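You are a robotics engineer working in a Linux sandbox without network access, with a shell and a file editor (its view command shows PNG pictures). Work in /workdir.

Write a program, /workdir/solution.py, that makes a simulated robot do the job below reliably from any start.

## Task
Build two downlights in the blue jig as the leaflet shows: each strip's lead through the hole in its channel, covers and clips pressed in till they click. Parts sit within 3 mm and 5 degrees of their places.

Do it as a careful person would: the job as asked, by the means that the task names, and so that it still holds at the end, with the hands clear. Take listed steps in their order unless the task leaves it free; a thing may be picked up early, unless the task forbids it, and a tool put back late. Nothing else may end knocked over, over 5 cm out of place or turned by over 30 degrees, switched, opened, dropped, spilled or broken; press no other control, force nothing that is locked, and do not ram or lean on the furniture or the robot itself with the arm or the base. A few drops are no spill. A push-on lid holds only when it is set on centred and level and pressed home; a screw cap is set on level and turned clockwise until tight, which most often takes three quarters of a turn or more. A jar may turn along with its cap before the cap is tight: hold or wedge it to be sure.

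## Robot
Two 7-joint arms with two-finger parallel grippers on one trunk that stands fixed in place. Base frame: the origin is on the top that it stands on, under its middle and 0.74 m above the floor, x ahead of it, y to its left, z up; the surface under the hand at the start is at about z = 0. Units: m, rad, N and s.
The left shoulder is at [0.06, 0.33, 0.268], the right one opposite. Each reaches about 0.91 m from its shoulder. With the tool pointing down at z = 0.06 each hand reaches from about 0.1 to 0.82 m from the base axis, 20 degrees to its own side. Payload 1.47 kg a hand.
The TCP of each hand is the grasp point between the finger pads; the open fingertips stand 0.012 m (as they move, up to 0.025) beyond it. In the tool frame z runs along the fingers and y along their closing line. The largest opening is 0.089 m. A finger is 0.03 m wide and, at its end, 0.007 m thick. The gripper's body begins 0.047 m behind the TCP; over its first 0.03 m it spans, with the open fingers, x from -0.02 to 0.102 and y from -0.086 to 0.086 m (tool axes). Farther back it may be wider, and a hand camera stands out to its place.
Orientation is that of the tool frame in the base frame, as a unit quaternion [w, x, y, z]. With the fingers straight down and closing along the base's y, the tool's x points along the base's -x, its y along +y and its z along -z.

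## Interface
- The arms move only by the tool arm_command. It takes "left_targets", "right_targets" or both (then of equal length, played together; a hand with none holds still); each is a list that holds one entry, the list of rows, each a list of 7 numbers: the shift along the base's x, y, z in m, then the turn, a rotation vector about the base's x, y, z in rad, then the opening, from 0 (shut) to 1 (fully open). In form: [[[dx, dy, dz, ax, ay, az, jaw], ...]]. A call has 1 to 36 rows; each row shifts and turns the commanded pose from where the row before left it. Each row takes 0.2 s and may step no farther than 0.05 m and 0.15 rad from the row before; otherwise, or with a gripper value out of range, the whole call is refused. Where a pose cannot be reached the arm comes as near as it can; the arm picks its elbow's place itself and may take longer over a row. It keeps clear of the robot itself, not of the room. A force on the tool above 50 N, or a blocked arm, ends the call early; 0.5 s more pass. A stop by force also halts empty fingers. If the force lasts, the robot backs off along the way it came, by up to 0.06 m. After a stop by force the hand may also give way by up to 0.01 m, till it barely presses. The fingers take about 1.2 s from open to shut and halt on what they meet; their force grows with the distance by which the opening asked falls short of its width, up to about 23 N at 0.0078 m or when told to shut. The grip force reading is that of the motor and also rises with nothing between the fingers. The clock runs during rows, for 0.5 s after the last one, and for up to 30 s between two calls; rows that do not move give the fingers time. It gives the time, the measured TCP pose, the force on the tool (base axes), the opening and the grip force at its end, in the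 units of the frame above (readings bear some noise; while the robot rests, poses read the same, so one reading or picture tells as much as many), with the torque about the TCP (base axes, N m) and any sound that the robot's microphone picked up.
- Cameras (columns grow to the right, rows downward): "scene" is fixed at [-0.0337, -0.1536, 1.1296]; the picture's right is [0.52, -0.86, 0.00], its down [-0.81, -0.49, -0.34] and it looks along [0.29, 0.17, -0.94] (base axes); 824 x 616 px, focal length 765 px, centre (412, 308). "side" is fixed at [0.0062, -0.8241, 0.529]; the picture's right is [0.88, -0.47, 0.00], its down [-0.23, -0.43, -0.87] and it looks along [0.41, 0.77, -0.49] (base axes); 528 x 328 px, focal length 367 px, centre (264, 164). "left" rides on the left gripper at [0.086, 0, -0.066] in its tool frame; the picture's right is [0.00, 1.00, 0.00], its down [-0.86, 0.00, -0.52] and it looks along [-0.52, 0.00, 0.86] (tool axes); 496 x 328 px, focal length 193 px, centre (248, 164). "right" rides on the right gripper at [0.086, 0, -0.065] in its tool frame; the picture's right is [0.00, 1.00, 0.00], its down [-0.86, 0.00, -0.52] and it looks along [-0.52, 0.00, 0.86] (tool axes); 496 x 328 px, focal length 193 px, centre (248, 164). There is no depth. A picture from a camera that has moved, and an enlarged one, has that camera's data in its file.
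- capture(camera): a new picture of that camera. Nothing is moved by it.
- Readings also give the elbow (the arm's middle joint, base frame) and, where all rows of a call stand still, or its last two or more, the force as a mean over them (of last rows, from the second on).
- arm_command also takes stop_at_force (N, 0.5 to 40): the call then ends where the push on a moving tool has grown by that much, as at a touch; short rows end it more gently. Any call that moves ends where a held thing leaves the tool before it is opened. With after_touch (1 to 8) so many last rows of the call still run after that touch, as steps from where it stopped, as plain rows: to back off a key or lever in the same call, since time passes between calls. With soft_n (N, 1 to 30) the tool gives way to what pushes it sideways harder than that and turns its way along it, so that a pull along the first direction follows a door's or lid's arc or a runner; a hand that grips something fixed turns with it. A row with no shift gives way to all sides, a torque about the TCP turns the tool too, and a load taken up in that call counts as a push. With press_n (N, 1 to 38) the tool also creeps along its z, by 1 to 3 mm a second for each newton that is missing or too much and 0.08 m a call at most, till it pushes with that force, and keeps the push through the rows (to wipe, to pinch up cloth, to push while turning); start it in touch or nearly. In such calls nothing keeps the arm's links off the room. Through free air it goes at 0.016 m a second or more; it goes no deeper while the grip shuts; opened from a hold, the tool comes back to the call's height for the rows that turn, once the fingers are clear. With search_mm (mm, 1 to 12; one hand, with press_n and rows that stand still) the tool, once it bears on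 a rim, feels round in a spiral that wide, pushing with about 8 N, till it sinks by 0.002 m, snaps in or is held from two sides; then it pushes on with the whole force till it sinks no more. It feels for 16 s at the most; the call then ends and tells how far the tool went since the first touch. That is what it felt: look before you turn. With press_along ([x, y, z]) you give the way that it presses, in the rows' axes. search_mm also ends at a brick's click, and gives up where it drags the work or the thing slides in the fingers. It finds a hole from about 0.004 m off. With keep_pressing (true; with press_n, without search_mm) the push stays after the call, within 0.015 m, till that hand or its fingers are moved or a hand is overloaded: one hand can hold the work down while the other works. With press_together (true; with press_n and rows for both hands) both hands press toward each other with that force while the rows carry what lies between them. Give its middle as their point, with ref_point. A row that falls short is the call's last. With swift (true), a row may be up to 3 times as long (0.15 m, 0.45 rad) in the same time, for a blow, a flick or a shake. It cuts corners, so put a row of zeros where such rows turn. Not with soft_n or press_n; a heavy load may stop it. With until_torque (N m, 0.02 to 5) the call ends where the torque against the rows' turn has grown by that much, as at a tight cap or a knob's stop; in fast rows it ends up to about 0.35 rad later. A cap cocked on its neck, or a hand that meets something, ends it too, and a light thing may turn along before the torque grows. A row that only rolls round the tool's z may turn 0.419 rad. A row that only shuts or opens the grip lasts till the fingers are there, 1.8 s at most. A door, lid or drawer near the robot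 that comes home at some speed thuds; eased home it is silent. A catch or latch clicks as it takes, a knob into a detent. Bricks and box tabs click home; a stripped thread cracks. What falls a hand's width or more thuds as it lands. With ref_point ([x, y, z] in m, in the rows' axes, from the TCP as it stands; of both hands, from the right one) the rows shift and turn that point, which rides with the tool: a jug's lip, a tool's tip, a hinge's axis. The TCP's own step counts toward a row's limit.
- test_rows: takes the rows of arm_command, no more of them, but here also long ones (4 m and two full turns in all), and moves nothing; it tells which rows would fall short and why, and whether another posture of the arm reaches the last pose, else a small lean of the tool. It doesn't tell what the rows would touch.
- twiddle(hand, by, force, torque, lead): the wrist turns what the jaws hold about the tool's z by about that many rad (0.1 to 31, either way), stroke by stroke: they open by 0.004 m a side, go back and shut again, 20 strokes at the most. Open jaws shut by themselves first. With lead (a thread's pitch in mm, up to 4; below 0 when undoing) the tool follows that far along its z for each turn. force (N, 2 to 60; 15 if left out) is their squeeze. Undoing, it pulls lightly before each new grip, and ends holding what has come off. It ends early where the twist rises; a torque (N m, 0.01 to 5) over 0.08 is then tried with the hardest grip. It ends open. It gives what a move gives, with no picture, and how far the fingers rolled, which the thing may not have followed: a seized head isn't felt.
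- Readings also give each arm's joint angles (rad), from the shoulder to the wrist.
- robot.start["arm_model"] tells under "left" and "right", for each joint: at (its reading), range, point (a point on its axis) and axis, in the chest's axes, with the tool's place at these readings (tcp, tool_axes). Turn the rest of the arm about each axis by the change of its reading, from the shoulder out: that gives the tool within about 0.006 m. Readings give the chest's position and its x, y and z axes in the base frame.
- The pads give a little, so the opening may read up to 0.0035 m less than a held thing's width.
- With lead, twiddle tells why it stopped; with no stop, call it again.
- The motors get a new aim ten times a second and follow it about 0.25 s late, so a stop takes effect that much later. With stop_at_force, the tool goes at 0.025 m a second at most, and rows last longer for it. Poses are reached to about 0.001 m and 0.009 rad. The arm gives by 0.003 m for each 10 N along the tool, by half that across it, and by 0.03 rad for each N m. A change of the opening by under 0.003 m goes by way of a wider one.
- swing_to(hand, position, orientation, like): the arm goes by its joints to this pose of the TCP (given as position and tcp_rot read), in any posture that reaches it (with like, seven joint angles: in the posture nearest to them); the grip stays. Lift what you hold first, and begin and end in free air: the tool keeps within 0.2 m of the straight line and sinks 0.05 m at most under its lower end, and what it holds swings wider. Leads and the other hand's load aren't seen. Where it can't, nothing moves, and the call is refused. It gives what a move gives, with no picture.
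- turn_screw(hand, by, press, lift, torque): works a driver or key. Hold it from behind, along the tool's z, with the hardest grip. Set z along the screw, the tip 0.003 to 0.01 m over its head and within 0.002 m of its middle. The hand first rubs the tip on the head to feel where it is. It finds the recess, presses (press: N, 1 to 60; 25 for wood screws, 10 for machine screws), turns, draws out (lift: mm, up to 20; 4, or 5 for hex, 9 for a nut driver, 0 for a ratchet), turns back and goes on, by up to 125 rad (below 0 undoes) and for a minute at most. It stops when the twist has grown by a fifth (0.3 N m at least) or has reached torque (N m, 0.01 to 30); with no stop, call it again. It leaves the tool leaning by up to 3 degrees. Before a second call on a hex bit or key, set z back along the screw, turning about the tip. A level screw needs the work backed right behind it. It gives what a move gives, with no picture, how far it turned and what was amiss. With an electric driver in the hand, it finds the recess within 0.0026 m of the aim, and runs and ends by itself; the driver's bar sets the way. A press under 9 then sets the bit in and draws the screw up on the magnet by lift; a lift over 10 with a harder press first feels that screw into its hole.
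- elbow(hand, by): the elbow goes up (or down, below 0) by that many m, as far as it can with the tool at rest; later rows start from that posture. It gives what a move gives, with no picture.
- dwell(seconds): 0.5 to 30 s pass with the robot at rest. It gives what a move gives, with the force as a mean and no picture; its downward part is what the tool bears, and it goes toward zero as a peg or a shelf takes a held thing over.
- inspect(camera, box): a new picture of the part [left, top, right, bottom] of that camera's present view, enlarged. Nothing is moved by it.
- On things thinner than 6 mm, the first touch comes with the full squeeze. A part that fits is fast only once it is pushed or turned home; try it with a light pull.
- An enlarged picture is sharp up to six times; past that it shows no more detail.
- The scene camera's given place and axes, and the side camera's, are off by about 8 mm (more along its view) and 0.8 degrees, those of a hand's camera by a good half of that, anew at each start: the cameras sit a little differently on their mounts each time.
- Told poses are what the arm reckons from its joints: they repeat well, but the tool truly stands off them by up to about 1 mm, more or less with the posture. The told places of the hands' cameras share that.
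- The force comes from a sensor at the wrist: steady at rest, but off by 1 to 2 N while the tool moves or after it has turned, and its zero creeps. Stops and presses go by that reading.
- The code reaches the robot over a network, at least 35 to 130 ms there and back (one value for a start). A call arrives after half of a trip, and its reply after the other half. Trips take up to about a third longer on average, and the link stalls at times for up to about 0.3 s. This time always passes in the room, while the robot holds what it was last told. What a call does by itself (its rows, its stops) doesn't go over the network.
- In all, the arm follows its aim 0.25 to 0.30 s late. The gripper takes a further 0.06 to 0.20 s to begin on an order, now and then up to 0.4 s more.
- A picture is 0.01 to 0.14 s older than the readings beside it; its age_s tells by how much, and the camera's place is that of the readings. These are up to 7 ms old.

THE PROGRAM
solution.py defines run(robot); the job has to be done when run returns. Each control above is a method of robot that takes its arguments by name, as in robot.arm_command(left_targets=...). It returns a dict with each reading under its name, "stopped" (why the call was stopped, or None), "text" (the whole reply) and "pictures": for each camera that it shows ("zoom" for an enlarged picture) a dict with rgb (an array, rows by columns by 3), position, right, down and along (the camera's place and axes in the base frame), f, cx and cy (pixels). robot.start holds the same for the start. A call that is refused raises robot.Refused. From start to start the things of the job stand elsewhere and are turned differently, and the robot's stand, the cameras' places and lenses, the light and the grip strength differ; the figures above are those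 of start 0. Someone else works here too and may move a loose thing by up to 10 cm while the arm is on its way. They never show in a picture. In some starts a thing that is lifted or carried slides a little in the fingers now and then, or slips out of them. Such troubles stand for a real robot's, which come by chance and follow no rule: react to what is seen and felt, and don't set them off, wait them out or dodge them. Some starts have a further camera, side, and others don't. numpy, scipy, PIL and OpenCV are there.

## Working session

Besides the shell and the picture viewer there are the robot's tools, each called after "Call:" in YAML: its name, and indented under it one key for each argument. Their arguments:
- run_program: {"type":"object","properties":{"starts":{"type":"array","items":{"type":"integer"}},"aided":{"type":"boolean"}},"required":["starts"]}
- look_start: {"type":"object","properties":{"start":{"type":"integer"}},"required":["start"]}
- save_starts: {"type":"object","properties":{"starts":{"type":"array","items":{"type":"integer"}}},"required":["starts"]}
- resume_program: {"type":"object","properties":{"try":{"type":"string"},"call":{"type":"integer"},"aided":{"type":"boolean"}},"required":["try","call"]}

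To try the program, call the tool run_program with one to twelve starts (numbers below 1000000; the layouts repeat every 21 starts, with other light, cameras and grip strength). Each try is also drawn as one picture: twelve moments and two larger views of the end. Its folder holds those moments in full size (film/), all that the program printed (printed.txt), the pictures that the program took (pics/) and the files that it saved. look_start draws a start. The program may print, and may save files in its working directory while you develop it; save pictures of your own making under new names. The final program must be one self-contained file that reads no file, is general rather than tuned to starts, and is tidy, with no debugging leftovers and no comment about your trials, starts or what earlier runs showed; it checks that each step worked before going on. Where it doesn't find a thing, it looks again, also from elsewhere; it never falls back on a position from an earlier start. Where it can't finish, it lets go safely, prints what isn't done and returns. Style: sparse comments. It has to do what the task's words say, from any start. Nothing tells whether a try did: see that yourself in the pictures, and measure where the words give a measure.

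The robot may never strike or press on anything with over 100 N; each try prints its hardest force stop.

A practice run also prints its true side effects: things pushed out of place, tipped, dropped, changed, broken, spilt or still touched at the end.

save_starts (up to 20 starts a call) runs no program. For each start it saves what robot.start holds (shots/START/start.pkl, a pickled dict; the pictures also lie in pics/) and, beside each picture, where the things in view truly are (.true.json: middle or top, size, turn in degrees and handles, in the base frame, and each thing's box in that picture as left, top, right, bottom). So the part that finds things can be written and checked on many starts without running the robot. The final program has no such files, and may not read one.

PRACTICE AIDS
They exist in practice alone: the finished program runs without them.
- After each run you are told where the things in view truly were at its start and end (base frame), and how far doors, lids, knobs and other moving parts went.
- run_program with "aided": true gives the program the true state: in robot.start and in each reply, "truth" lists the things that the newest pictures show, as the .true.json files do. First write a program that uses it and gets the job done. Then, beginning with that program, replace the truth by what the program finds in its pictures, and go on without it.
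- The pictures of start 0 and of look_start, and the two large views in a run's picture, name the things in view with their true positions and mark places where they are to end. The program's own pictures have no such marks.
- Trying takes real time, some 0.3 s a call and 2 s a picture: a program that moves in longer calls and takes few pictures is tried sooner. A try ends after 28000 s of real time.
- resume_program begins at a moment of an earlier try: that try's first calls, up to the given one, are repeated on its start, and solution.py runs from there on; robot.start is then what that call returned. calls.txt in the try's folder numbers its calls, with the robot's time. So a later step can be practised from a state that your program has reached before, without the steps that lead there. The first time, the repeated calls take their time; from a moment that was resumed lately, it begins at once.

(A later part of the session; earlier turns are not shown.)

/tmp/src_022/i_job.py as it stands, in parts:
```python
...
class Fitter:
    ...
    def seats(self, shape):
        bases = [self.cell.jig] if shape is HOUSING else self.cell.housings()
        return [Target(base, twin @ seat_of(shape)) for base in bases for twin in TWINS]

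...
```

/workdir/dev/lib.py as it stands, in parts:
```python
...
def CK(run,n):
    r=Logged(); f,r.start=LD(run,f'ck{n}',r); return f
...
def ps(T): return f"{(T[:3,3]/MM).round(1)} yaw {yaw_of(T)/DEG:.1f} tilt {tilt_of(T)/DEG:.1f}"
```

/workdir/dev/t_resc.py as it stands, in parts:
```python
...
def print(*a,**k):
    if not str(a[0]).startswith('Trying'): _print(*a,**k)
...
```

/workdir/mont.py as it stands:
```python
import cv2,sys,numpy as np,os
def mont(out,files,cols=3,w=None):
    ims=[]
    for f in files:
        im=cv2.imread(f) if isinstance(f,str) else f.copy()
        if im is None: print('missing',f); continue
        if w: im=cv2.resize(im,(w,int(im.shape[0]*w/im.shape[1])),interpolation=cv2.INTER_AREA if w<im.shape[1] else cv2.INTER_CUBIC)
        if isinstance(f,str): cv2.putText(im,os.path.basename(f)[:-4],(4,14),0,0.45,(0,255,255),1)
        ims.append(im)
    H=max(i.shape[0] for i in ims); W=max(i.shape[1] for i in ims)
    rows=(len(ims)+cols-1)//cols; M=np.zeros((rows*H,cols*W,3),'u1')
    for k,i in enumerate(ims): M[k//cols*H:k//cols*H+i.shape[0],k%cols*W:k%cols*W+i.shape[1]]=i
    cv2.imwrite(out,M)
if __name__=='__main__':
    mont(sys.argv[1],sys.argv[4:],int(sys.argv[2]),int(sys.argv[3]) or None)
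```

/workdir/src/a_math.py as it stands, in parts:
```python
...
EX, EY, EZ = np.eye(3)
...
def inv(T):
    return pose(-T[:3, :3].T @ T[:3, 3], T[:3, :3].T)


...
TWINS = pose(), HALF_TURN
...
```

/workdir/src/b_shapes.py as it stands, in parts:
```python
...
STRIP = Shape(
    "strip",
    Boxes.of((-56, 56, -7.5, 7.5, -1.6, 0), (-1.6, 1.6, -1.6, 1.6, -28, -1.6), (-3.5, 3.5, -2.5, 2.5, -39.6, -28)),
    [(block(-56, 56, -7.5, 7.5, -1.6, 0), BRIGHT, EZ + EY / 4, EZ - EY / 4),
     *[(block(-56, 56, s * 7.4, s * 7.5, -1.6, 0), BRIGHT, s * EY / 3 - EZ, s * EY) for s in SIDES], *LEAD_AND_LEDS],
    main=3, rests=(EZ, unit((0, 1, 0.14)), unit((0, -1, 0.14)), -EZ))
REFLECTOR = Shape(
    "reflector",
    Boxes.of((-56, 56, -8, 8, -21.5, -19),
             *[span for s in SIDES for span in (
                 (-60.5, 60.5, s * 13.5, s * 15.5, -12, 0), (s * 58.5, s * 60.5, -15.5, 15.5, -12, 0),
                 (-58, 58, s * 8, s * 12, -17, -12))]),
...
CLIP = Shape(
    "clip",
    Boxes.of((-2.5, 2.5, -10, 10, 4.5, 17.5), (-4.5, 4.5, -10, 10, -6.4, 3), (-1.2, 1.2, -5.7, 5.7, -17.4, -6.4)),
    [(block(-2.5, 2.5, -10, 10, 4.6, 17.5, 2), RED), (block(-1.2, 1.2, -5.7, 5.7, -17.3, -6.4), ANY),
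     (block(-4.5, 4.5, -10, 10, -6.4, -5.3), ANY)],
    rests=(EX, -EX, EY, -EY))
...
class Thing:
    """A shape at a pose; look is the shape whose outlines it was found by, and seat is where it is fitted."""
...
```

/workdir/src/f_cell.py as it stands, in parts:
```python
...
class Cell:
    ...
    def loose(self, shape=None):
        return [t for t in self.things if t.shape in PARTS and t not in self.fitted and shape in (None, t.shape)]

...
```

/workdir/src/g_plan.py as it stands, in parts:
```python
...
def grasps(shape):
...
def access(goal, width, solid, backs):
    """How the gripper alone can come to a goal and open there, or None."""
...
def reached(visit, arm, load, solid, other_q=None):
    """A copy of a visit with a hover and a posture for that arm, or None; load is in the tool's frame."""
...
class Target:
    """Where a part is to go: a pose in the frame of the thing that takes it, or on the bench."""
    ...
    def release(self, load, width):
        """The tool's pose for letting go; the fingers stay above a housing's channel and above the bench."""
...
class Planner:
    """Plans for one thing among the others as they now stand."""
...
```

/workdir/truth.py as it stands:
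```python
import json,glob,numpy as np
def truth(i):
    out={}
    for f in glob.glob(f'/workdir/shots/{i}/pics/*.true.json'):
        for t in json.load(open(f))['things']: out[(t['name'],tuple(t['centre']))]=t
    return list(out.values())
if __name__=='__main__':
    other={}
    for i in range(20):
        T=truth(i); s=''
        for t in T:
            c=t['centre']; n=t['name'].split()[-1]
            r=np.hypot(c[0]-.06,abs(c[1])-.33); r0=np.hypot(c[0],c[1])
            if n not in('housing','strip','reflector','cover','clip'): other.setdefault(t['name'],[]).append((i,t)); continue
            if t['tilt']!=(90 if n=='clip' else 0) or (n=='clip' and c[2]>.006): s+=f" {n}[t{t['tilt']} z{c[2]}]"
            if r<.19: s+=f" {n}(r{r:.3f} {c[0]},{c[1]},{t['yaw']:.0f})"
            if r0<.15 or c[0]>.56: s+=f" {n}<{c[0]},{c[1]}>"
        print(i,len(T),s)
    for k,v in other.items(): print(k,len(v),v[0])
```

Call:
run_program:
  starts: [105,114,115,117,118,119,121,122,123,124,128,138]

```text
start 105: the program ran to its end; ended at 1285 s after 849 calls; force stops 0; side effects: none; picture: runs/022_start105/film.png
truly, at the start (base frame, m): downlight housing middle [0.256, 0.404, 0.024], turned -1.0 degrees; wired led strip middle [0.508, 0.367, 0.02], turned 89.0 degrees; channel reflector middle [0.182, -0.138, 0.011], turned -120.0 degrees; wired led strip middle [0.491, 0.582, 0.02], turned 121.0 degrees; channel reflector middle [0.465, -0.321, 0.011], turned -55.0 degrees; downlight housing middle [0.231, 0.598, 0.024], turned -179.0 degrees; wired led strip middle [0.357, 0.133, 0.03], turned -140.0 degrees; channel reflector middle [0.279, -0.193, 0.011], turned -101.0 degrees; wired led strip middle [0.309, 0.233, 0.024], turned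 5.0 degrees; channel reflector middle [0.198, -0.383, 0.011], turned -74.0 degrees; channel cover middle [0.39, -0.065, 0.007], turned -1.0 degrees; spring clip middle [0.275, -0.086, 0.005], turned -111.0 degrees; channel cover middle [0.389, -0.163, 0.007], turned -22.0 degrees; spring clip middle [0.378, 0.054, 0.008], turned -168.0 degrees; channel cover middle [0.061, -0.193, 0.007], turned -84.0 degrees; spring clip middle [0.371, 0.013, 0.011], turned -171.0 degrees
truly, at the end (base frame, m): downlight housing middle [0.28, 0.055, 0.054], turned 0.0 degrees; wired led strip middle [0.28, 0.212, 0.036], turned 0.0 degrees; channel reflector middle [0.28, 0.081, 0.067], turned 180.0 degrees; wired led strip middle [0.28, 0.081, 0.036], turned 180.0 degrees; channel reflector middle [0.279, 0.029, 0.067], turned 0.0 degrees; downlight housing middle [0.28, 0.185, 0.054], turned 180.0 degrees; wired led strip middle [0.28, 0.029, 0.036], turned -180.0 degrees; channel reflector middle [0.28, 0.16, 0.067], turned 0.0 degrees; wired led strip middle [0.279, 0.159, 0.036], turned 0.0 degrees; channel reflector middle [0.28, 0.212, 0.067], turned 0.0 degrees; channel cover middle [0.28, 0.029, 0.079], turned 0.0 degrees; spring clip middle [0.362, 0.055, 0.057], turned 180.0 degrees; channel cover middle [0.28, 0.159, 0.079], turned 0.0 degrees; spring clip middle [0.198, 0.055, 0.057], turned -180.0 degrees; channel cover middle [0.28, 0.211, 0.079], turned 180.0 degrees; spring clip middle [0.362, 0.185, 0.057], turned 179.0 degrees
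Trying again: the housing is not where it was seen.
Both downlights are built.

start 114: the program ran to its end; ended at 2618 s after 1819 calls; force stops 0; side effects: none; picture: runs/022_start114/film.png
truly, at the start (base frame, m): downlight housing middle [0.266, 0.347, 0.024], turned -4.0 degrees; wired led strip middle [0.502, 0.541, 0.02], turned 109.0 degrees; channel reflector middle [0.096, 0.12, 0.011], turned -149.0 degrees; wired led strip middle [0.443, 0.552, 0.02], turned 87.0 degrees; channel reflector middle [0.185, -0.059, 0.011], turned -1.0 degrees; downlight housing middle [0.23, 0.523, 0.024], turned 172.0 degrees; wired led strip middle [0.442, 0.331, 0.013], turned 82.0 degrees; channel reflector middle [0.159, -0.188, 0.011], turned -96.0 degrees; wired led strip middle [0.283, 0.138, 0.03], turned 115.0 degrees; channel reflector middle [0.263, -0.18, 0.011], turned 171.0 degrees; channel cover middle [0.404, -0.066, 0.007], turned 7.0 degrees; channel cover middle [0.378, -0.393, 0.007], turned -13.0 degrees; spring clip middle [0.201, 0.111, 0.015], turned -172.0 degrees; channel cover middle [0.21, -0.373, 0.007], turned -25.0 degrees; spring clip middle [0.342, -0.013, 0.014], turned 90.0 degrees; channel cover middle [0.439, -0.264, 0.007], turned 131.0 degrees
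truly, at the end (base frame, m): downlight housing middle [0.28, 0.055, 0.054], turned 0.0 degrees; wired led strip middle [0.28, 0.082, 0.036], turned 0.0 degrees; channel reflector middle [0.281, 0.212, 0.067], turned -180.0 degrees; wired led strip middle [0.28, 0.03, 0.036], turned 0.0 degrees; channel reflector middle [0.281, 0.029, 0.067], turned 0.0 degrees; downlight housing middle [0.28, 0.185, 0.054], turned -180.0 degrees; wired led strip middle [0.28, 0.212, 0.036], turned -180.0 degrees; channel reflector middle [0.28, 0.082, 0.067], turned 0.0 degrees; wired led strip middle [0.28, 0.16, 0.036], turned -180.0 degrees; channel reflector middle [0.281, 0.159, 0.067], turned 0.0 degrees; channel cover middle [0.28, 0.211, 0.079], turned 1.0 degrees; spring clip middle [0.362, 0.056, 0.057], turned 180.0 degrees; channel cover middle [0.28, 0.029, 0.079], turned 0.0 degrees; spring clip middle [0.362, 0.186, 0.057], turned -178.0 degrees; channel cover middle [0.28, 0.081, 0.079], turned 0.0 degrees; spring clip middle [0.198, 0.055, 0.057], turned 178.0 degrees
Trying again: the strip slipped out of its grip.
Trying again: the clip slipped out of its grip.
Trying again: the reflector slipped out of its grip.
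Trying again: the reflector is not seen where it was set down.
Trying again: the reflector is not seen where it was set down.
Trying again: the cover slipped out of its grip.
Trying again: the cover slipped out of its grip.
Trying again: the cover slipped out of its grip.
Trying again: the clip slipped out of its grip.
Trying again: the clip slipped out of its grip.
Both downlights are built.

start 115: the program ran to its end; ended at 1127 s after 787 calls; force stops 0; side effects: none; picture: runs/022_start115/film.png
truly, at the start (base frame, m): downlight housing middle [0.232, 0.247, 0.024], turned -3.0 degrees; wired led strip middle [0.437, 0.47, 0.02], turned -91.0 degrees; channel reflector middle [0.185, -0.478, 0.011], turned -8.0 degrees; wired led strip middle [0.25, 0.11, 0.03], turned 88.0 degrees; channel reflector middle [0.209, -0.246, 0.011], turned 2.0 degrees; downlight housing middle [0.174, 0.483, 0.024], turned -27.0 degrees; wired led strip middle [0.457, 0.275, 0.034], turned 4.0 degrees; channel reflector middle [0.217, -0.311, 0.011], turned -3.0 degrees; wired led strip middle [0.246, 0.015, 0.03], turned -163.0 degrees; channel reflector middle [0.21, -0.392, 0.011], turned -7.0 degrees; channel cover middle [0.399, -0.187, 0.007], turned -3.0 degrees; spring clip middle [0.367, 0.134, 0.015], turned 155.0 degrees; channel cover middle [0.228, -0.154, 0.007], turned 152.0 degrees; spring clip middle [0.358, -0.122, 0.009], turned 116.0 degrees; channel cover middle [0.385, -0.315, 0.007], turned -149.0 degrees; spring clip middle [0.431, 0.15, 0.005], turned -58.0 degrees
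truly, at the end (base frame, m): downlight housing middle [0.28, -0.045, 0.054], turned 0.0 degrees; wired led strip middle [0.281, -0.071, 0.036], turned -180.0 degrees; channel reflector middle [0.28, 0.059, 0.067], turned 0.0 degrees; wired led strip middle [0.281, 0.06, 0.036], turned 0.0 degrees; channel reflector middle [0.281, -0.019, 0.067], turned 0.0 degrees; downlight housing middle [0.28, 0.085, 0.054], turned 0.0 degrees; wired led strip middle [0.281, 0.111, 0.036], turned 0.0 degrees; channel reflector middle [0.281, 0.112, 0.067], turned 0.0 degrees; wired led strip middle [0.281, -0.019, 0.036], turned 180.0 degrees; channel reflector middle [0.281, -0.07, 0.067], turned 0.0 degrees; channel cover middle [0.28, -0.071, 0.079], turned 0.0 degrees; spring clip middle [0.362, -0.045, 0.057], turned 179.0 degrees; channel cover middle [0.28, 0.059, 0.079], turned -180.0 degrees; spring clip middle [0.362, 0.085, 0.057], turned -180.0 degrees; channel cover middle [0.28, 0.111, 0.079], turned 180.0 degrees; spring clip middle [0.198, 0.086, 0.057], turned 0.0 degrees
Trying again: the cover slipped out of its grip.
Both downlights are built.

start 117: the program ran to its end; ended at 1852 s after 1338 calls; force stops 0; side effects: none; picture: runs/022_start117/film.png
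truly, at the start (base frame, m): downlight housing middle [0.201, 0.168, 0.025], turned 132.0 degrees; wired led strip middle [0.495, 0.091, 0.02], turned 79.0 degrees; channel reflector middle [0.122, -0.038, 0.011], turned -135.0 degrees; wired led strip middle [0.408, 0.083, 0.03], turned -95.0 degrees; channel reflector middle [0.207, -0.265, 0.011], turned 7.0 degrees; downlight housing middle [0.249, 0.423, 0.024], turned 127.0 degrees; wired led strip middle [0.38, -0.017, 0.03], turned 8.0 degrees; channel reflector middle [0.264, -0.367, 0.011], turned 32.0 degrees; wired led strip middle [0.519, 0.411, 0.02], turned 78.0 degrees; channel reflector middle [0.069, -0.43, 0.011], turned -13.0 degrees; channel cover middle [0.453, -0.219, 0.007], turned 0.0 degrees; spring clip middle [0.464, -0.162, 0.005], turned 19.0 degrees; channel cover middle [0.485, -0.43, 0.007], turned 168.0 degrees; spring clip middle [0.609, 0.16, 0.005], turned 169.0 degrees; channel cover middle [0.42, -0.322, 0.007], turned 129.0 degrees; spring clip middle [0.357, -0.187, 0.005], turned -96.0 degrees
truly, at the end (base frame, m): downlight housing middle [0.33, 0.035, 0.054], turned 180.0 degrees; wired led strip middle [0.33, -0.07, 0.036], turned 0.0 degrees; channel reflector middle [0.329, 0.06, 0.067], turned -180.0 degrees; wired led strip middle [0.331, -0.122, 0.036], turned 180.0 degrees; channel reflector middle [0.33, -0.07, 0.067], turned 0.0 degrees; downlight housing middle [0.33, -0.096, 0.054], turned 180.0 degrees; wired led strip middle [0.329, 0.06, 0.036], turned 0.0 degrees; channel reflector middle [0.33, 0.008, 0.067], turned 0.0 degrees; wired led strip middle [0.329, 0.009, 0.036], turned 0.0 degrees; channel reflector middle [0.33, -0.121, 0.067],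 turned 0.0 degrees; channel cover middle [0.331, -0.07, 0.079], turned 0.0 degrees; spring clip middle [0.248, -0.095, 0.057], turned -1.0 degrees; channel cover middle [0.329, 0.009, 0.079], turned 180.0 degrees; spring clip middle [0.248, 0.035, 0.057], turned 180.0 degrees; channel cover middle [0.33, -0.122, 0.079], turned 180.0 degrees; spring clip middle [0.412, -0.096, 0.057], turned 177.0 degrees
Trying again: the housing slipped out of its grip.
Trying again: the strip slipped out of its grip.
Trying again: the cover is not where it was seen.
Trying again: the cover slipped out of its grip.
Trying again: the cover is not seen where it was set down.
Trying again: the clip slipped out of its grip.
Trying again: the clip slipped out of its grip.
Trying again: the fingers did not shut on the clip.
Both downlights are built.

start 118: the program ran to its end; ended at 1017 s after 673 calls; force stops 0; side effects: none; picture: runs/022_start118/film.png
truly, at the start (base frame, m): downlight housing middle [0.249, 0.348, 0.024], turned -2.0 degrees; wired led strip middle [0.423, 0.617, 0.02], turned 85.0 degrees; channel reflector middle [0.215, -0.025, 0.011], turned -1.0 degrees; wired led strip middle [0.528, 0.586, 0.02], turned 23.0 degrees; channel reflector middle [0.1, -0.171, 0.011], turned 112.0 degrees; downlight housing middle [0.181, 0.536, 0.024], turned -58.0 degrees; wired led strip middle [0.49, 0.431, 0.034], turned 0.0 degrees; channel reflector middle [0.215, -0.343, 0.011], turned 114.0 degrees; wired led strip middle [0.383, 0.492, 0.02], turned 101.0 degrees; channel reflector middle [0.31, -0.13, 0.011], turned 100.0 degrees; channel cover middle [0.432, -0.001, 0.007], turned 16.0 degrees; spring clip middle [0.168, 0.191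, 0.005], turned 171.0 degrees; channel cover middle [0.453, -0.085, 0.007], turned 14.0 degrees; spring clip middle [0.185, 0.049, 0.005], turned 69.0 degrees; channel cover middle [0.426, -0.176, 0.007], turned -16.0 degrees; spring clip middle [0.198, 0.108, 0.005], turned 151.0 degrees
truly, at the end (base frame, m): downlight housing middle [0.33, 0.105, 0.054], turned 0.0 degrees; wired led strip middle [0.331, 0.131, 0.036], turned -1.0 degrees; channel reflector middle [0.331, 0.08, 0.067], turned 0.0 degrees; wired led strip middle [0.33, 0.26, 0.036], turned 0.0 degrees; channel reflector middle [0.331, 0.131, 0.067], turned 0.0 degrees; downlight housing middle [0.33, 0.235, 0.054], turned 180.0 degrees; wired led strip middle [0.33, 0.208, 0.036], turned 0.0 degrees; channel reflector middle [0.33, 0.209, 0.067], turned 0.0 degrees; wired led strip middle [0.331, 0.079, 0.036], turned 0.0 degrees; channel reflector middle [0.33, 0.261, 0.067], turned -180.0 degrees; channel cover middle [0.33, 0.261, 0.079], turned 0.0 degrees; spring clip middle [0.412, 0.234, 0.057], turned -180.0 degrees; channel cover middle [0.33, 0.209, 0.079], turned 0.0 degrees; spring clip middle [0.248, 0.105, 0.057], turned 0.0 degrees; channel cover middle [0.33, 0.079, 0.079], turned 0.0 degrees; spring clip middle [0.412, 0.105, 0.057], turned 179.0 degrees
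Both downlights are built.

start 119: the program ran to its end; ended at 1618 s after 1231 calls; force stops 0; side effects: none; picture: runs/022_start119/film.png
truly, at the start (base frame, m): downlight housing middle [0.321, 0.388, 0.024], turned -1.0 degrees; wired led strip middle [0.361, 0.588, 0.02], turned 87.0 degrees; channel reflector middle [0.139, 0.115, 0.011], turned -86.0 degrees; wired led strip middle [0.28, 0.305, 0.02], turned -178.0 degrees; channel reflector middle [0.162, -0.053, 0.011], turned 22.0 degrees; downlight housing middle [0.207, 0.559, 0.024], turned 109.0 degrees; wired led strip middle [0.529, 0.602, 0.02], turned 43.0 degrees; channel reflector middle [0.24, -0.15, 0.011], turned -11.0 degrees; wired led strip middle [0.3, 0.213, 0.03], turned -85.0 degrees; channel reflector middle [0.222, -0.226, 0.011], turned 3.0 degrees; channel cover middle [0.442, -0.007, 0.007], turned 178.0 degrees; spring clip middle [0.198, 0.161, 0.005], turned 67.0 degrees; channel cover middle [0.274, -0.301, 0.007], turned -165.0 degrees; spring clip middle [0.306, -0.058, 0.005], turned -165.0 degrees; channel cover middle [0.405, -0.148, 0.007], turned -108.0 degrees; spring clip middle [0.418, 0.24, 0.014], turned -180.0 degrees
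truly, at the end (base frame, m): downlight housing middle [0.331, 0.105, 0.054], turned 0.0 degrees; wired led strip middle [0.33, 0.132, 0.036], turned 0.0 degrees; channel reflector middle [0.33, 0.21, 0.067], turned 0.0 degrees; wired led strip middle [0.33, 0.079, 0.036], turned 0.0 degrees; channel reflector middle [0.331, 0.08, 0.067], turned 0.0 degrees; downlight housing middle [0.33, 0.235, 0.054], turned 0.0 degrees; wired led strip middle [0.331, 0.209, 0.036], turned -180.0 degrees; channel reflector middle [0.33, 0.262, 0.067], turned 0.0 degrees; wired led strip middle [0.331, 0.261, 0.036], turned -180.0 degrees; channel reflector middle [0.33, 0.131, 0.067], turned 0.0 degrees; channel cover middle [0.33, 0.261, 0.079], turned 180.0 degrees; spring clip middle [0.248, 0.235, 0.057], turned 180.0 degrees; channel cover middle [0.33, 0.209, 0.079], turned -180.0 degrees; spring clip middle [0.249, 0.105, 0.057], turned 1.0 degrees; channel cover middle [0.331, 0.079, 0.079], turned -180.0 degrees; spring clip middle [0.413, 0.105, 0.057], turned 179.0 degrees
Trying again: the strip slipped out of its grip.
Trying again: the strip slipped out of its grip.
Trying again: the clip slipped out of its grip.
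Trying again: the clip slipped out of its grip.
Trying again: the fingers did not shut on the clip.
Trying again: the housing is not where it was seen.
Trying again: the strip slipped out of its grip.
Trying again: the strip slipped out of its grip.
Trying again: the strip is not where it was seen.
Both downlights are built.

start 121: the program ran to its end; ended at 1098 s after 728 calls; force stops 0; side effects: none; picture: runs/022_start121/film.png
truly, at the start (base frame, m): downlight housing middle [0.351, 0.326, 0.024], turned -3.0 degrees; wired led strip middle [0.395, 0.531, 0.02], turned 163.0 degrees; channel reflector middle [0.291, -0.11, 0.011], turned 9.0 degrees; wired led strip middle [0.609, 0.35, 0.02], turned -74.0 degrees; channel reflector middle [0.263, -0.196, 0.011], turned 7.0 degrees; downlight housing middle [0.158, 0.516, 0.024], turned -78.0 degrees; wired led strip middle [0.206, 0.146, 0.005], turned 94.0 degrees; channel reflector middle [0.199, -0.266, 0.011], turned 7.0 degrees; wired led strip middle [0.545, 0.471, 0.02], turned -131.0 degrees; channel reflector middle [0.19, -0.394, 0.011], turned 72.0 degrees; channel cover middle [0.449, -0.108, 0.007], turned -4.0 degrees; spring clip middle [0.433, -0.011, 0.005], turned 66.0 degrees; channel cover middle [0.426, -0.175, 0.007], turned -3.0 degrees; spring clip middle [0.455, 0.216, 0.005], turned -89.0 degrees; channel cover middle [0.426, -0.255, 0.007], turned -4.0 degrees; spring clip middle [0.204, 0.002, 0.005], turned 83.0 degrees
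truly, at the end (base frame, m): downlight housing middle [0.331, 0.135, 0.054], turned 0.0 degrees; wired led strip middle [0.331, 0.161, 0.036], turned 180.0 degrees; channel reflector middle [0.331, 0.032, 0.067], turned 0.0 degrees; wired led strip middle [0.331, -0.021, 0.036], turned 0.0 degrees; channel reflector middle [0.331, 0.161, 0.067], turned 0.0 degrees; downlight housing middle [0.33, 0.005, 0.054], turned 180.0 degrees; wired led strip middle [0.331, 0.109, 0.036], turned 180.0 degrees; channel reflector middle [0.331, -0.021, 0.067], turned 0.0 degrees; wired led strip middle [0.33, 0.032, 0.036], turned 179.0 degrees; channel reflector middle [0.331, 0.11, 0.067], turned 0.0 degrees; channel cover middle [0.33, -0.021, 0.079], turned 0.0 degrees; spring clip middle [0.248, 0.005, 0.057], turned 180.0 degrees; channel cover middle [0.331, 0.031, 0.079], turned 0.0 degrees; spring clip middle [0.413, 0.135, 0.057], turned 179.0 degrees; channel cover middle [0.331, 0.109, 0.079], turned 0.0 degrees; spring clip middle [0.412, 0.005, 0.057], turned -180.0 degrees
Both downlights are built.

start 122: the program ran to its end; ended at 1377 s after 972 calls; force stops 0; side effects: none; picture: runs/022_start122/film.png
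truly, at the start (base frame, m): downlight housing middle [0.255, 0.195, 0.024], turned 1.0 degrees; wired led strip middle [0.44, 0.327, 0.034], turned 0.0 degrees; channel reflector middle [0.256, -0.499, 0.011], turned -26.0 degrees; wired led strip middle [0.482, 0.411, 0.02], turned 137.0 degrees; channel reflector middle [0.192, -0.261, 0.011], turned 25.0 degrees; downlight housing middle [0.231, 0.354, 0.024], turned 12.0 degrees; wired led strip middle [0.44, 0.231, 0.034], turned 0.0 degrees; channel reflector middle [0.241, -0.369, 0.011], turned 1.0 degrees; wired led strip middle [0.431, 0.145, 0.009], turned -74.0 degrees; channel reflector middle [0.239, -0.423, 0.011], turned -2.0 degrees; channel cover middle [0.392, -0.193, 0.007], turned -164.0 degrees; spring clip middle [0.152, 0.099, 0.005], turned 43.0 degrees; channel cover middle [0.37, -0.29, 0.007], turned 0.0 degrees; spring clip middle [0.294, 0.1, 0.015], turned -114.0 degrees; channel cover middle [0.382, -0.359, 0.007], turned 1.0 degrees; spring clip middle [0.193, -0.024, 0.015], turned 0.0 degrees
truly, at the end (base frame, m): downlight housing middle [0.28, -0.095, 0.054], turned 0.0 degrees; wired led strip middle [0.28, -0.068, 0.036], turned 0.0 degrees; channel reflector middle [0.28, -0.121, 0.067], turned 0.0 degrees; wired led strip middle [0.28, 0.009, 0.036], turned -180.0 degrees; channel reflector middle [0.28, 0.061, 0.067], turned 0.0 degrees; downlight housing middle [0.28, 0.035, 0.054], turned 0.0 degrees; wired led strip middle [0.281, 0.061, 0.036], turned 0.0 degrees; channel reflector middle [0.28, 0.009, 0.067], turned 0.0 degrees; wired led strip middle [0.28, -0.12, 0.036], turned -180.0 degrees; channel reflector middle [0.28, -0.069, 0.067], turned 0.0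 degrees; channel cover middle [0.28, 0.061, 0.079], turned -180.0 degrees; spring clip middle [0.362, 0.035, 0.057], turned 0.0 degrees; channel cover middle [0.28, -0.069, 0.079], turned 0.0 degrees; spring clip middle [0.362, -0.095, 0.057], turned 180.0 degrees; channel cover middle [0.28, -0.121, 0.079], turned 0.0 degrees; spring clip middle [0.198, -0.095, 0.057], turned -1.0 degrees
Trying again: the strip slipped out of its grip.
Trying again: the clip did not go home.
Trying again: the clip slipped out of its grip.
Both downlights are built.

start 123: the program ran to its end; ended at 2824 s after 1314 calls; force stops 0; side effects: none; picture: runs/022_start123/film.png
truly, at the start (base frame, m): downlight housing middle [0.27, 0.373, 0.024], turned -178.0 degrees; wired led strip middle [0.515, 0.61, 0.02], turned 109.0 degrees; channel reflector middle [0.159, -0.022, 0.011], turned 176.0 degrees; wired led strip middle [0.32, 0.226, 0.03], turned -42.0 degrees; channel reflector middle [0.302, -0.004, 0.011], turned -8.0 degrees; downlight housing middle [0.295, 0.584, 0.024], turned 168.0 degrees; wired led strip middle [0.543, 0.384, 0.02], turned -3.0 degrees; channel reflector middle [0.161, 0.118, 0.011], turned 68.0 degrees; wired led strip middle [0.504, 0.421, 0.034], turned -5.0 degrees; channel reflector middle [0.172, -0.176, 0.011], turned 71.0 degrees; channel cover middle [0.453, -0.043, 0.007], turned 21.0 degrees; spring clip middle [0.502, 0.321, 0.005], turned 112.0 degrees; channel cover middle [0.345, -0.305, 0.007], turned -5.0 degrees; spring clip middle [0.425, 0.156, 0.008], turned 180.0 degrees; channel cover middle [0.44, -0.135, 0.007], turned 8.0 degrees; spring clip middle [0.434, 0.319, 0.005], turned -55.0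 degrees
truly, at the end (base frame, m): downlight housing middle [0.33, 0.105, 0.054], turned 180.0 degrees; wired led strip middle [0.331, 0.131, 0.036], turned -1.0 degrees; channel reflector middle [0.33, 0.131, 0.067], turned 180.0 degrees; wired led strip middle [0.331, 0.261, 0.036], turned 0.0 degrees; channel reflector middle [0.33, 0.209, 0.067], turned -1.0 degrees; downlight housing middle [0.33, 0.235, 0.054], turned 179.0 degrees; wired led strip middle [0.331, 0.078, 0.036], turned -1.0 degrees; channel reflector middle [0.33, 0.261, 0.067], turned 180.0 degrees; wired led strip middle [0.33, 0.209, 0.036], turned 0.0 degrees; channel reflector middle [0.33, 0.079, 0.067], turned 0.0 degrees; channel cover middle [0.33, 0.079, 0.079], turned -1.0 degrees; spring clip middle [0.412, 0.234, 0.057], turned 180.0 degrees; channel cover middle [0.33, 0.131, 0.079], turned 0.0 degrees; spring clip middle [0.412, 0.104, 0.057], turned 179.0 degrees; channel cover middle [0.33, 0.261, 0.079], turned 0.0 degrees; spring clip middle [0.36, 0.605, 0.005], turned 90.0 degrees
Stopped: a clip could not be fitted.
Not fitted: 1 x clip.

start 124: the program ran to its end; ended at 1221 s after 790 calls; force stops 0; side effects: none; picture: runs/022_start124/film.png
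truly, at the start (base frame, m): downlight housing middle [0.293, 0.077, 0.024], turned 3.0 degrees; wired led strip middle [0.502, 0.24, 0.034], turned -2.0 degrees; channel reflector middle [0.254, -0.32, 0.011], turned -7.0 degrees; wired led strip middle [0.509, 0.277, 0.02], turned 3.0 degrees; channel reflector middle [0.226, -0.387, 0.011], turned 168.0 degrees; downlight housing middle [0.234, 0.28, 0.024], turned -119.0 degrees; wired led strip middle [0.306, -0.055, 0.03], turned -162.0 degrees; channel reflector middle [0.311, -0.508, 0.011], turned -89.0 degrees; wired led strip middle [0.498, 0.096, 0.034], turned -2.0 degrees; channel reflector middle [0.129, -0.561, 0.011], turned 123.0 degrees; channel cover middle [0.44, -0.315, 0.007], turned -1.0 degrees; spring clip middle [0.336, -0.26, 0.015], turned 48.0 degrees; channel cover middle [0.451, -0.416, 0.007], turned 55.0 degrees; spring clip middle [0.192, -0.079, 0.005], turned 16.0 degrees; channel cover middle [0.492, -0.624, 0.007], turned -18.0 degrees; spring clip middle [0.469, 0.012, 0.005], turned 121.0 degrees
truly, at the end (base frame, m): downlight housing middle [0.33, -0.195, 0.054], turned 0.0 degrees; wired led strip middle [0.331, -0.091, 0.036], turned 0.0 degrees; channel reflector middle [0.331, -0.039, 0.067], turned 0.0 degrees; wired led strip middle [0.33, -0.221, 0.036], turned 180.0 degrees; channel reflector middle [0.331, -0.091, 0.067], turned 180.0 degrees; downlight housing middle [0.33, -0.065, 0.054], turned 180.0 degrees; wired led strip middle [0.33, -0.169, 0.036], turned -180.0 degrees; channel reflector middle [0.331, -0.222, 0.067], turned 0.0 degrees; wired led strip middle [0.331, -0.039, 0.036], turned 0.0 degrees; channel reflector middle [0.33, -0.169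, 0.067], turned -180.0 degrees; channel cover middle [0.33, -0.221, 0.079], turned 0.0 degrees; spring clip middle [0.248, -0.065, 0.057], turned -1.0 degrees; channel cover middle [0.33, -0.091, 0.079], turned 0.0 degrees; spring clip middle [0.248, -0.195, 0.057], turned 180.0 degrees; channel cover middle [0.331, -0.039, 0.079], turned 0.0 degrees; spring clip middle [0.412, -0.065, 0.057], turned -180.0 degrees
Trying again: the housing is not where it was seen.
Trying again: the strip slipped out of its grip.
Both downlights are built.

start 128: the program ran to its end; ended at 1273 s after 931 calls; force stops 0; side effects: none; picture: runs/022_start128/film.png
truly, at the start (base frame, m): downlight housing middle [0.267, 0.263, 0.024], turned -2.0 degrees; wired led strip middle [0.587, 0.294, 0.02], turned -103.0 degrees; channel reflector middle [0.126, -0.054, 0.011], turned 125.0 degrees; wired led strip middle [0.49, 0.329, 0.034], turned 0.0 degrees; channel reflector middle [0.211, -0.183, 0.011], turned 13.0 degrees; downlight housing middle [0.316, 0.471, 0.024], turned -133.0 degrees; wired led strip middle [0.526, 0.459, 0.02], turned -84.0 degrees; channel reflector middle [0.325, -0.292, 0.011], turned -38.0 degrees; wired led strip middle [0.345, 0.115, 0.03], turned -65.0 degrees; channel reflector middle [0.436, -0.461, 0.011], turned -149.0 degrees; channel cover middle [0.439, -0.153, 0.007], turned -2.0 degrees; spring clip middle [0.434, -0.059, 0.005], turned 178.0 degrees; channel cover middle [0.181, -0.4, 0.007], turned 175.0 degrees; spring clip middle [0.309, -0.204, 0.005], turned -173.0 degrees; channel cover middle [0.465, -0.256, 0.007], turned 107.0 degrees; spring clip middle [0.422, 0.062, 0.011], turned -174.0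 degrees
truly, at the end (base frame, m): downlight housing middle [0.33, -0.045, 0.054], turned 0.0 degrees; wired led strip middle [0.331, -0.019, 0.036], turned 0.0 degrees; channel reflector middle [0.331, 0.111, 0.067], turned -180.0 degrees; wired led strip middle [0.331, 0.111, 0.036], turned 0.0 degrees; channel reflector middle [0.331, -0.019, 0.067], turned 0.0 degrees; downlight housing middle [0.33, 0.085, 0.054], turned -180.0 degrees; wired led strip middle [0.33, 0.059, 0.036], turned -179.0 degrees; channel reflector middle [0.33, -0.071, 0.067], turned -1.0 degrees; wired led strip middle [0.33, -0.072, 0.036], turned 0.0 degrees; channel reflector middle [0.331, 0.059, 0.067], turned -180.0 degrees; channel cover middle [0.33, -0.071, 0.079], turned 0.0 degrees; spring clip middle [0.248, 0.084, 0.057], turned -179.0 degrees; channel cover middle [0.331, -0.019, 0.079], turned 180.0 degrees; spring clip middle [0.412, 0.086, 0.057], turned -180.0 degrees; channel cover middle [0.33, 0.111, 0.079], turned -179.0 degrees; spring clip middle [0.248, -0.045, 0.057], turned 180.0 degrees
Trying again: the fingers did not get to the strip.
Trying again: the fingers did not get to the strip.
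Trying again: the cover is not where it was seen.
Both downlights are built.

start 138: the program ran to its end; ended at 1341 s after 884 calls; force stops 0; side effects: none; picture: runs/022_start138/film.png
truly, at the start (base frame, m): downlight housing middle [0.201, 0.168, 0.025], turned 132.0 degrees; wired led strip middle [0.495, 0.091, 0.02], turned 79.0 degrees; channel reflector middle [0.122, -0.038, 0.011], turned -135.0 degrees; wired led strip middle [0.408, 0.083, 0.03], turned -95.0 degrees; channel reflector middle [0.207, -0.265, 0.011], turned 7.0 degrees; downlight housing middle [0.249, 0.423, 0.024], turned 127.0 degrees; wired led strip middle [0.38, -0.017, 0.03], turned 8.0 degrees; channel reflector middle [0.264, -0.367, 0.011], turned 32.0 degrees; wired led strip middle [0.519, 0.411, 0.02], turned 78.0 degrees; channel reflector middle [0.069, -0.43, 0.011], turned -13.0 degrees; channel cover middle [0.453, -0.219, 0.007], turned 0.0 degrees; spring clip middle [0.464, -0.162, 0.005], turned 19.0 degrees; channel cover middle [0.485, -0.43, 0.007], turned 168.0 degrees; spring clip middle [0.609, 0.16, 0.005], turned 169.0 degrees; channel cover middle [0.42, -0.322, 0.007], turned 129.0 degrees; spring clip middle [0.357, -0.187, 0.005], turned -96.0 degrees
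truly, at the end (base frame, m): downlight housing middle [0.329, -0.094, 0.054], turned -180.0 degrees; wired led strip middle [0.331, 0.008, 0.036], turned 0.0 degrees; channel reflector middle [0.331, 0.061, 0.067], turned -180.0 degrees; wired led strip middle [0.33, -0.121, 0.036], turned -180.0 degrees; channel reflector middle [0.33, -0.069, 0.067], turned 0.0 degrees; downlight housing middle [0.33, 0.034, 0.054], turned -180.0 degrees; wired led strip middle [0.329, -0.069, 0.036], turned -1.0 degrees; channel reflector middle [0.33, -0.121, 0.067], turned 0.0 degrees; wired led strip middle [0.331, 0.061, 0.036], turned 0.0 degrees; channel reflector middle [0.33, 0.008, 0.067], turned 0.0 degrees; channel cover middle [0.33, 0.008, 0.079], turned 0.0 degrees; spring clip middle [0.411, -0.094, 0.057], turned 180.0 degrees; channel cover middle [0.329, -0.12, 0.079], turned -180.0 degrees; spring clip middle [0.248, 0.034, 0.057], turned -180.0 degrees; channel cover middle [0.33, 0.06, 0.079], turned 1.0 degrees; spring clip middle [0.412, 0.035, 0.057], turned 179.0 degrees
Trying again: the housing slipped out of its grip.
Trying again: the cover slipped out of its grip.
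Both downlights are built.
```

```bash
cd /workdir; grep -E "PLAN clip|base #.*housing" runs/022_start123/log.txt | tail -48 | cut -c1-200 | sed -n 1,26p
```

```text
[459 630s] base #106 housing bel 1.00 sup 1.00 n 115 d=[-0.2  0.3 -0. ] r=[ 0.  0. -0.] [329.6 105.2  29.9] yaw -0.5 tilt 0.1
[482 664s] base #112 housing bel 1.00 sup 1.00 n 88 d=[ 0.9 -0.   0. ] r=[ 0.  -0.   0.1] [330.1 235.   30. ] yaw 179.8 tilt 0.1
[485 667s] base #114 housing bel 1.00 sup 1.00 n 97 d=[-0.2 -0.1  0. ] r=[ 0.  -0.   0.1] [329.9 234.8  30. ] yaw 179.9 tilt 0.1
[505 698s] base #120 housing bel 1.00 sup 1.00 n 99 d=[ 0.6 -0.1  0. ] r=[-0. -0.  0.] [330.2 105.1  29.9] yaw -0.4 tilt 0.1
[508 703s] base #122 housing bel 0.99 sup 0.99 n 97 d=[-0.3 -0.1  0. ] r=[-0. -0.  0.] [329.9 105.   30. ] yaw -0.4 tilt 0.1
[528 730s] base #128 housing bel 1.00 sup 1.00 n 84 d=[0.2 0.2 0. ] r=[ 0.  -0.  -0.1] [330.2 105.2  30. ] yaw -0.5 tilt 0.1
[531 734s] base #130 housing bel 1.00 sup 1.00 n 65 d=[ 0.1 -0.1  0. ] r=[ 0. -0. -0.] [330.2 105.1  30. ] yaw -0.5 tilt 0.1
[552 764s] base #136 housing bel 1.00 sup 1.00 n 84 d=[ 0.3 -0.2  0. ] r=[-0.  -0.  -0.1] [330.2 234.6  30. ] yaw 179.8 tilt 0.1
[555 768s] base #138 housing bel 0.91 sup 0.91 n 65 d=[-0.2  0.1  0. ] r=[-0.  -0.   0.1] [330.1 234.7  30. ] yaw 179.9 tilt 0.1
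[561 777s] PLAN clip [ 499.3 -316.6    4.5] yaw -86.8 tilt 90.0 right cost 0.4 width 20 open 34 tooltilt 48 at [-25.5   0.   11.9]
[578 806s] base #144 housing bel 1.00 sup 1.00 n 51 d=[ 0.2 -0.1  0.3] r=[-0.   0.   0.2] [330.5 105.   30.3] yaw -0.2 tilt 0.1
[581 810s] base #146 housing bel 0.00 sup 0.00 n 0 d=[0. 0. 0.] r=[0. 0. 0.] [330.5 105.   30.3] yaw -0.2 tilt 0.1
[587 821s] PLAN clip [ 520.3 -215.9    4.5] yaw 128.9 tilt 90.0 right cost 0.7 width 20 open 34 tooltilt 55 at [-24.3   0.   15.4]
[601 846s] base #152 housing bel 1.00 sup 1.00 n 79 d=[-0.5 -0.1  0.2] r=[-0.  -0.  -0.1] [330.  104.9  30.5] yaw -0.4 tilt 0.1
[604 850s] base #154 housing bel 0.93 sup 0.80 n 20 d=[ 0.2  0.4 -0.2] r=[-0.   0.  -0.4] [330.2 105.3  30.4] yaw -0.8 tilt 0.1
[610 860s] PLAN clip [501.1 320.7   4.5] yaw 92.6 tilt 90.0 left cost 1.1 width 20 open 34 tooltilt 0 at [22.1  0.   3. ]
[635 907s] PLAN clip [359.9 424.8   4.5] yaw -22.6 tilt 90.0 left cost 0.4 width 20 open 34 tooltilt 55 at [24.3  0.  15.4]
[649 933s] base #166 housing bel 1.00 sup 1.00 n 57 d=[-0.4  0.3  0. ] r=[-0.  -0.  -0.5] [329.6 235.   30. ] yaw 179.4 tilt 0.1
[652 936s] base #168 housing bel 0.93 sup 0.80 n 20 d=[-0.5  0.1  0.1] r=[-0.  -0.  -0.3] [329.2 235.1  30.2] yaw 179.1 tilt 0.1
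[658 946s] PLAN clip [432.8 319.4   4.5] yaw -63.0 tilt 90.0 left cost 2.6 width 20 open 37 tooltilt 0 at [22.1  0.  21. ]
[680 1007s] PLAN clip [359.6 382.9   4.5] yaw -98.5 tilt 90.0 left cost 0.4 width 20 open 34 tooltilt 48 at [25.5  0.  11.9]
[701 1071s] PLAN clip [360.3 483.5   4.5] yaw 94.3 tilt 90.0 left cost 0.3 width 20 open 34 tooltilt 48 at [25.5  0.  11.9]
[723 1139s] PLAN clip [260.  544.4   4.5] yaw -2.3 tilt 90.0 left cost 0.4 width 20 open 34 tooltilt 48 at [25.5  0.  11.9]
[745 1208s] PLAN clip [260.4 543.3   4.5] yaw 134.6 tilt 90.0 left cost 0.4 width 20 open 34 tooltilt 48 at [25.5  0.  11.9]
[767 1276s] PLAN clip [259.7 544.2   4.5] yaw -44.8 tilt 90.0 left cost 0.4 width 20 open 34 tooltilt 48 at [25.5  0.  11.9]
[789 1336s] PLAN clip [259.6 544.3   4.5] yaw 44.3 tilt 90.0 left cost 0.7 width 20 open 34 tooltilt 55 at [24.3  0.  15.4]
```

View /workdir/runs/022_start123/film.png

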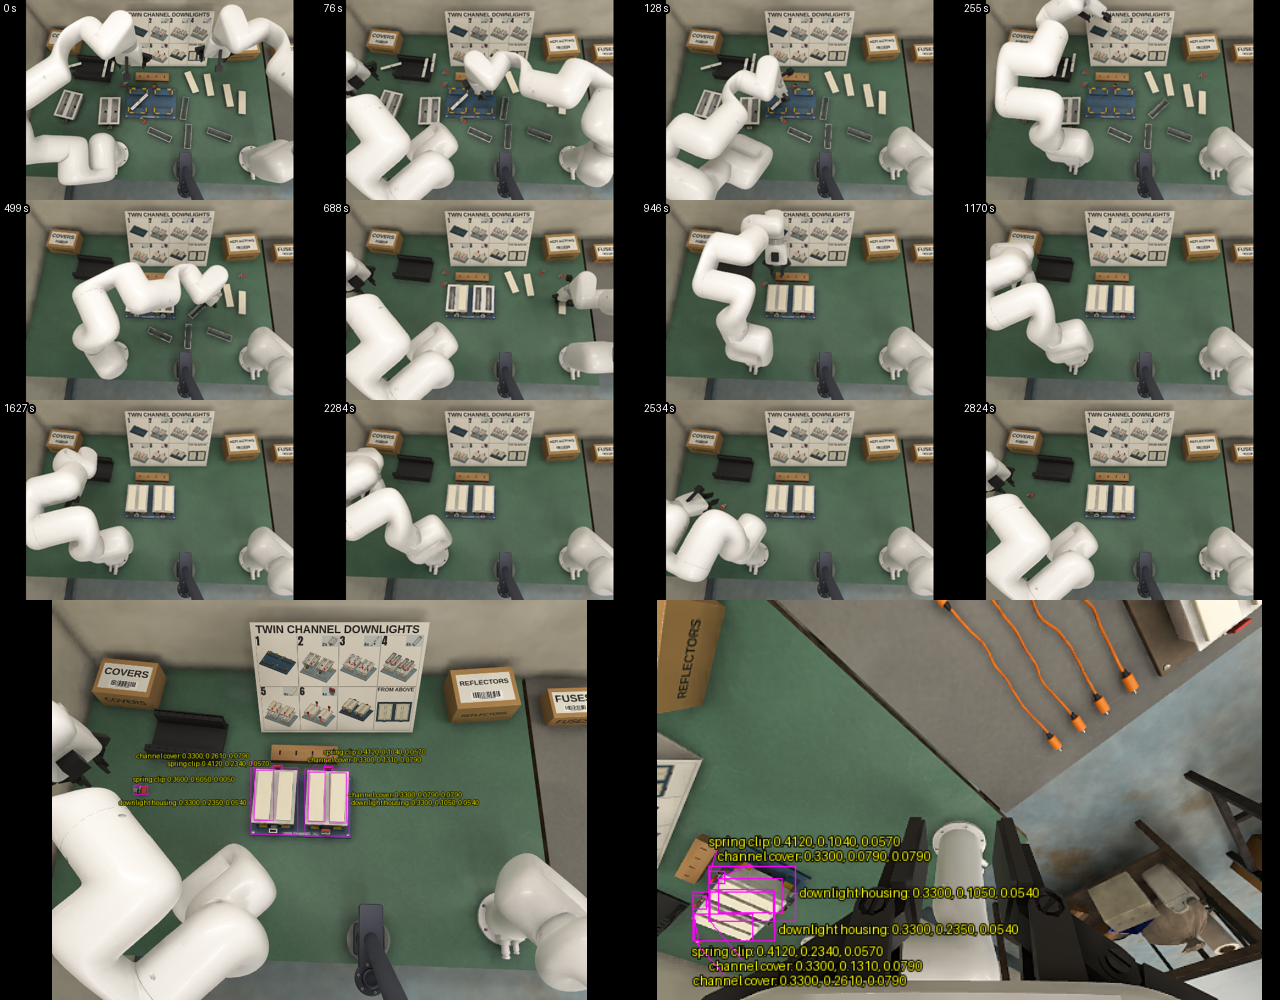

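```bash
cd /workdir && cat > /tmp/t3.py <<'E'
exec(open('/workdir/dev/lib.py').read())
f=CK('022_start123',680); c=f.cell
for t in c.things:
    if t.shape not in (STRIP,REFLECTOR): print(t.shape.name,ps(t.T),round(t.belief,2))
t=c.loose(CLIP)[0]; seats=f.open_seats[CLIP]; print([ps(s.T) for s in seats])
P=Planner(c,t)
import collections; C=collections.Counter()
for g in grasps(CLIP):
    if g.firm:
        for tw in TWINS:
            tg=Target(seats[0].base,seats[0].seat@tw); load=Thing(CLIP,inv(g.tool)); goal=tg.release(load,g.width)
            v=access(goal,g.width,P.solid,[EZ])
            C[(round(math.degrees(math.asin(goal[0,2]))/3)*3,bool(goal[2,0]>0),bool(v),*[bool(v and reached(v,a,load.boxes,P.solid)) for a in c.arms])]+=1
for k in sorted(C): print(k,C[k])
E
python3 /tmp/t3.py | tail -70; grep -h "PLAN clip" runs/022_start11[89]/log.txt | cut -c1-150 | tail -22
```

```text
stand [0. 0. 0.] yaw 0.0 tilt 0.0 1.0
jig [329.5 170.1  -0. ] yaw -0.1 tilt 0.1 1.0
rack [509.1 492.3  -0. ] yaw -4.9 tilt 0.0 0.58
clip holder [474.4 170.3  -0. ] yaw -0.0 tilt 0.0 0.88
leaflet [544.  87.   0.] yaw 0.0 tilt 0.0 1.0
carton [ 661. -326.    0.] yaw 90.0 tilt 0.0 1.0
carton [670. 682.   0.] yaw 90.0 tilt 0.0 1.0
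housing [329.2 235.1  30.2] yaw 179.1 tilt 0.1 1.0
housing [330.2 105.3  30.4] yaw -0.8 tilt 0.1 1.0
cover [330.  208.8  85.9] yaw -0.1 tilt 0.1 0.98
cover [330.1 130.9  86. ] yaw 179.6 tilt 0.1 0.99
cover [330.   79.   85.9] yaw -0.5 tilt 0.1 0.92
cover [330.2 260.7  86. ] yaw -0.1 tilt 0.1 1.0
clip [248.5 105.3  56.7] yaw -0.2 tilt 0.1 1.0
clip [412.2 104.1  56.7] yaw 179.2 tilt 0.1 0.97
clip [411.2 233.8  56.5] yaw -0.9 tilt 0.1 0.99
clip [359.6 382.9   4.5] yaw -98.5 tilt 90.0 0.96
['[247.2 236.4  56.6] yaw 179.1 tilt 0.1']
(-42, False, False, False, False) 6
(-42, True, False, False, False) 6
(-36, False, False, False, False) 6
(-36, True, False, False, False) 6
(-30, False, False, False, False) 6
(-30, True, False, False, False) 4
(-30, True, True, True, False) 2
(-27, False, False, False, False) 6
(-27, True, False, False, False) 6
(-21, False, False, False, False) 6
(-21, True, False, False, False) 6
(-15, False, True, True, True) 6
(-15, True, True, True, False) 6
(0, False, False, False, False) 8
(0, False, True, True, False) 4
(0, True, False, False, False) 8
(0, True, True, True, False) 4
(15, False, False, False, False) 6
(15, True, False, False, False) 6
(21, False, True, False, False) 6
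(21, True, True, False, False) 6
(27, False, True, False, False) 6
(27, True, True, False, False) 6
(30, False, False, False, False) 6
(30, True, False, False, False) 6
(36, False, False, False, False) 6
(36, True, False, False, False) 6
(42, False, False, False, False) 6
(42, True, False, False, False) 6
[468 627s] PLAN clip [184.6  48.8   4.5] yaw -99.9 tilt 90.0 right cost 2.5 width 20 open 34 tooltilt 48 at [-25.5   0.   11.9]
[494 674s] PLAN clip [197.4 108.3   4.5] yaw -22.2 tilt 90.0 left cost 1.4 width 20 open 34 tooltilt 0 at [-22.1   0.    3. ]
[519 726s] PLAN clip [200.3 -56.5   4.5] yaw -5.1 tilt 90.0 right cost 0.4 width 20 open 34 tooltilt 55 at [-24.3   0.   15.4]
[545 776s] PLAN clip [167.7 190.5   4.5] yaw -7.6 tilt 90.0 left cost 2.3 width 20 open 34 tooltilt 22 at [-26.1   0.    5.6]
[569 836s] PLAN clip [160.7 -56.    4.5] yaw 143.0 tilt 90.0 left cost 0.4 width 20 open 34 tooltilt 55 at [-24.3   0.   15.4]
[593 873s] PLAN clip [513.5 228.1   4.5] yaw 78.7 tilt 90.0 right cost 4.5 width 35 open 49 tooltilt 25 at [25.7 -4.2  0. ]
[619 925s] PLAN clip [460.4 -56.4   4.5] yaw -136.7 tilt 90.0 right cost 1.7 width 20 open 34 tooltilt 10 at [ 24.3   0.  -14.4]
[280 323s] PLAN clip [420.5 240.5  16.8] yaw -179.4 tilt 150.1 left cost 2.5 width 20 open 34 tooltilt 10 at [-25.2   0.  -11.9]
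[324 365s] PLAN clip [420.7 237.2  10.2] yaw 176.0 tilt 114.3 left cost 5.0 width 20 open 43 tooltilt 31 at [-25.2   0.  -11.9]
[369 433s] PLAN clip [428.8 223.8  17.4] yaw -12.0 tilt 130.3 left cost 2.1 width 20 open 34 tooltilt 40 at [22.1  0.  -6. ]
[411 477s] PLAN clip [426.4 224.5   5.6] yaw 165.4 tilt 111.3 right cost 3.7 width 20 open 40 tooltilt 29 at [-25.2   0.  -11.9]
[436 522s] PLAN clip [197.6 160.9   4.5] yaw -146.5 tilt 90.0 left cost 1.0 width 20 open 37 tooltilt 48 at [25.5  0.  11.9]
[1079 1362s] PLAN clip [306.1 -58.    4.5] yaw -22.6 tilt 90.0 right cost 0.4 width 20 open 34 tooltilt 48 at [25.5  0.  11.9]
[1107 1404s] PLAN clip [ 520.2 -239.     4.5] yaw 104.2 tilt 90.0 right cost 0.8 width 20 open 29 tooltilt 55 at [24.3  0.  15.4]
[1135 1444s] PLAN clip [308.8  -4.6   4.5] yaw -128.7 tilt 90.0 left cost 1.1 width 20 open 34 tooltilt 0 at [22.1  0.   3. ]
[1161 1492s] PLAN clip [300.3 -60.1   4.5] yaw -166.3 tilt 90.0 left cost 0.4 width 20 open 34 tooltilt 62 at [22.7  0.  18.6]
[1185 1527s] PLAN clip [200.8  60.8   4.5] yaw 157.7 tilt 90.0 right cost 1.9 width 20 open 34 tooltilt 10 at [-24.3   0.  -14.4]
```

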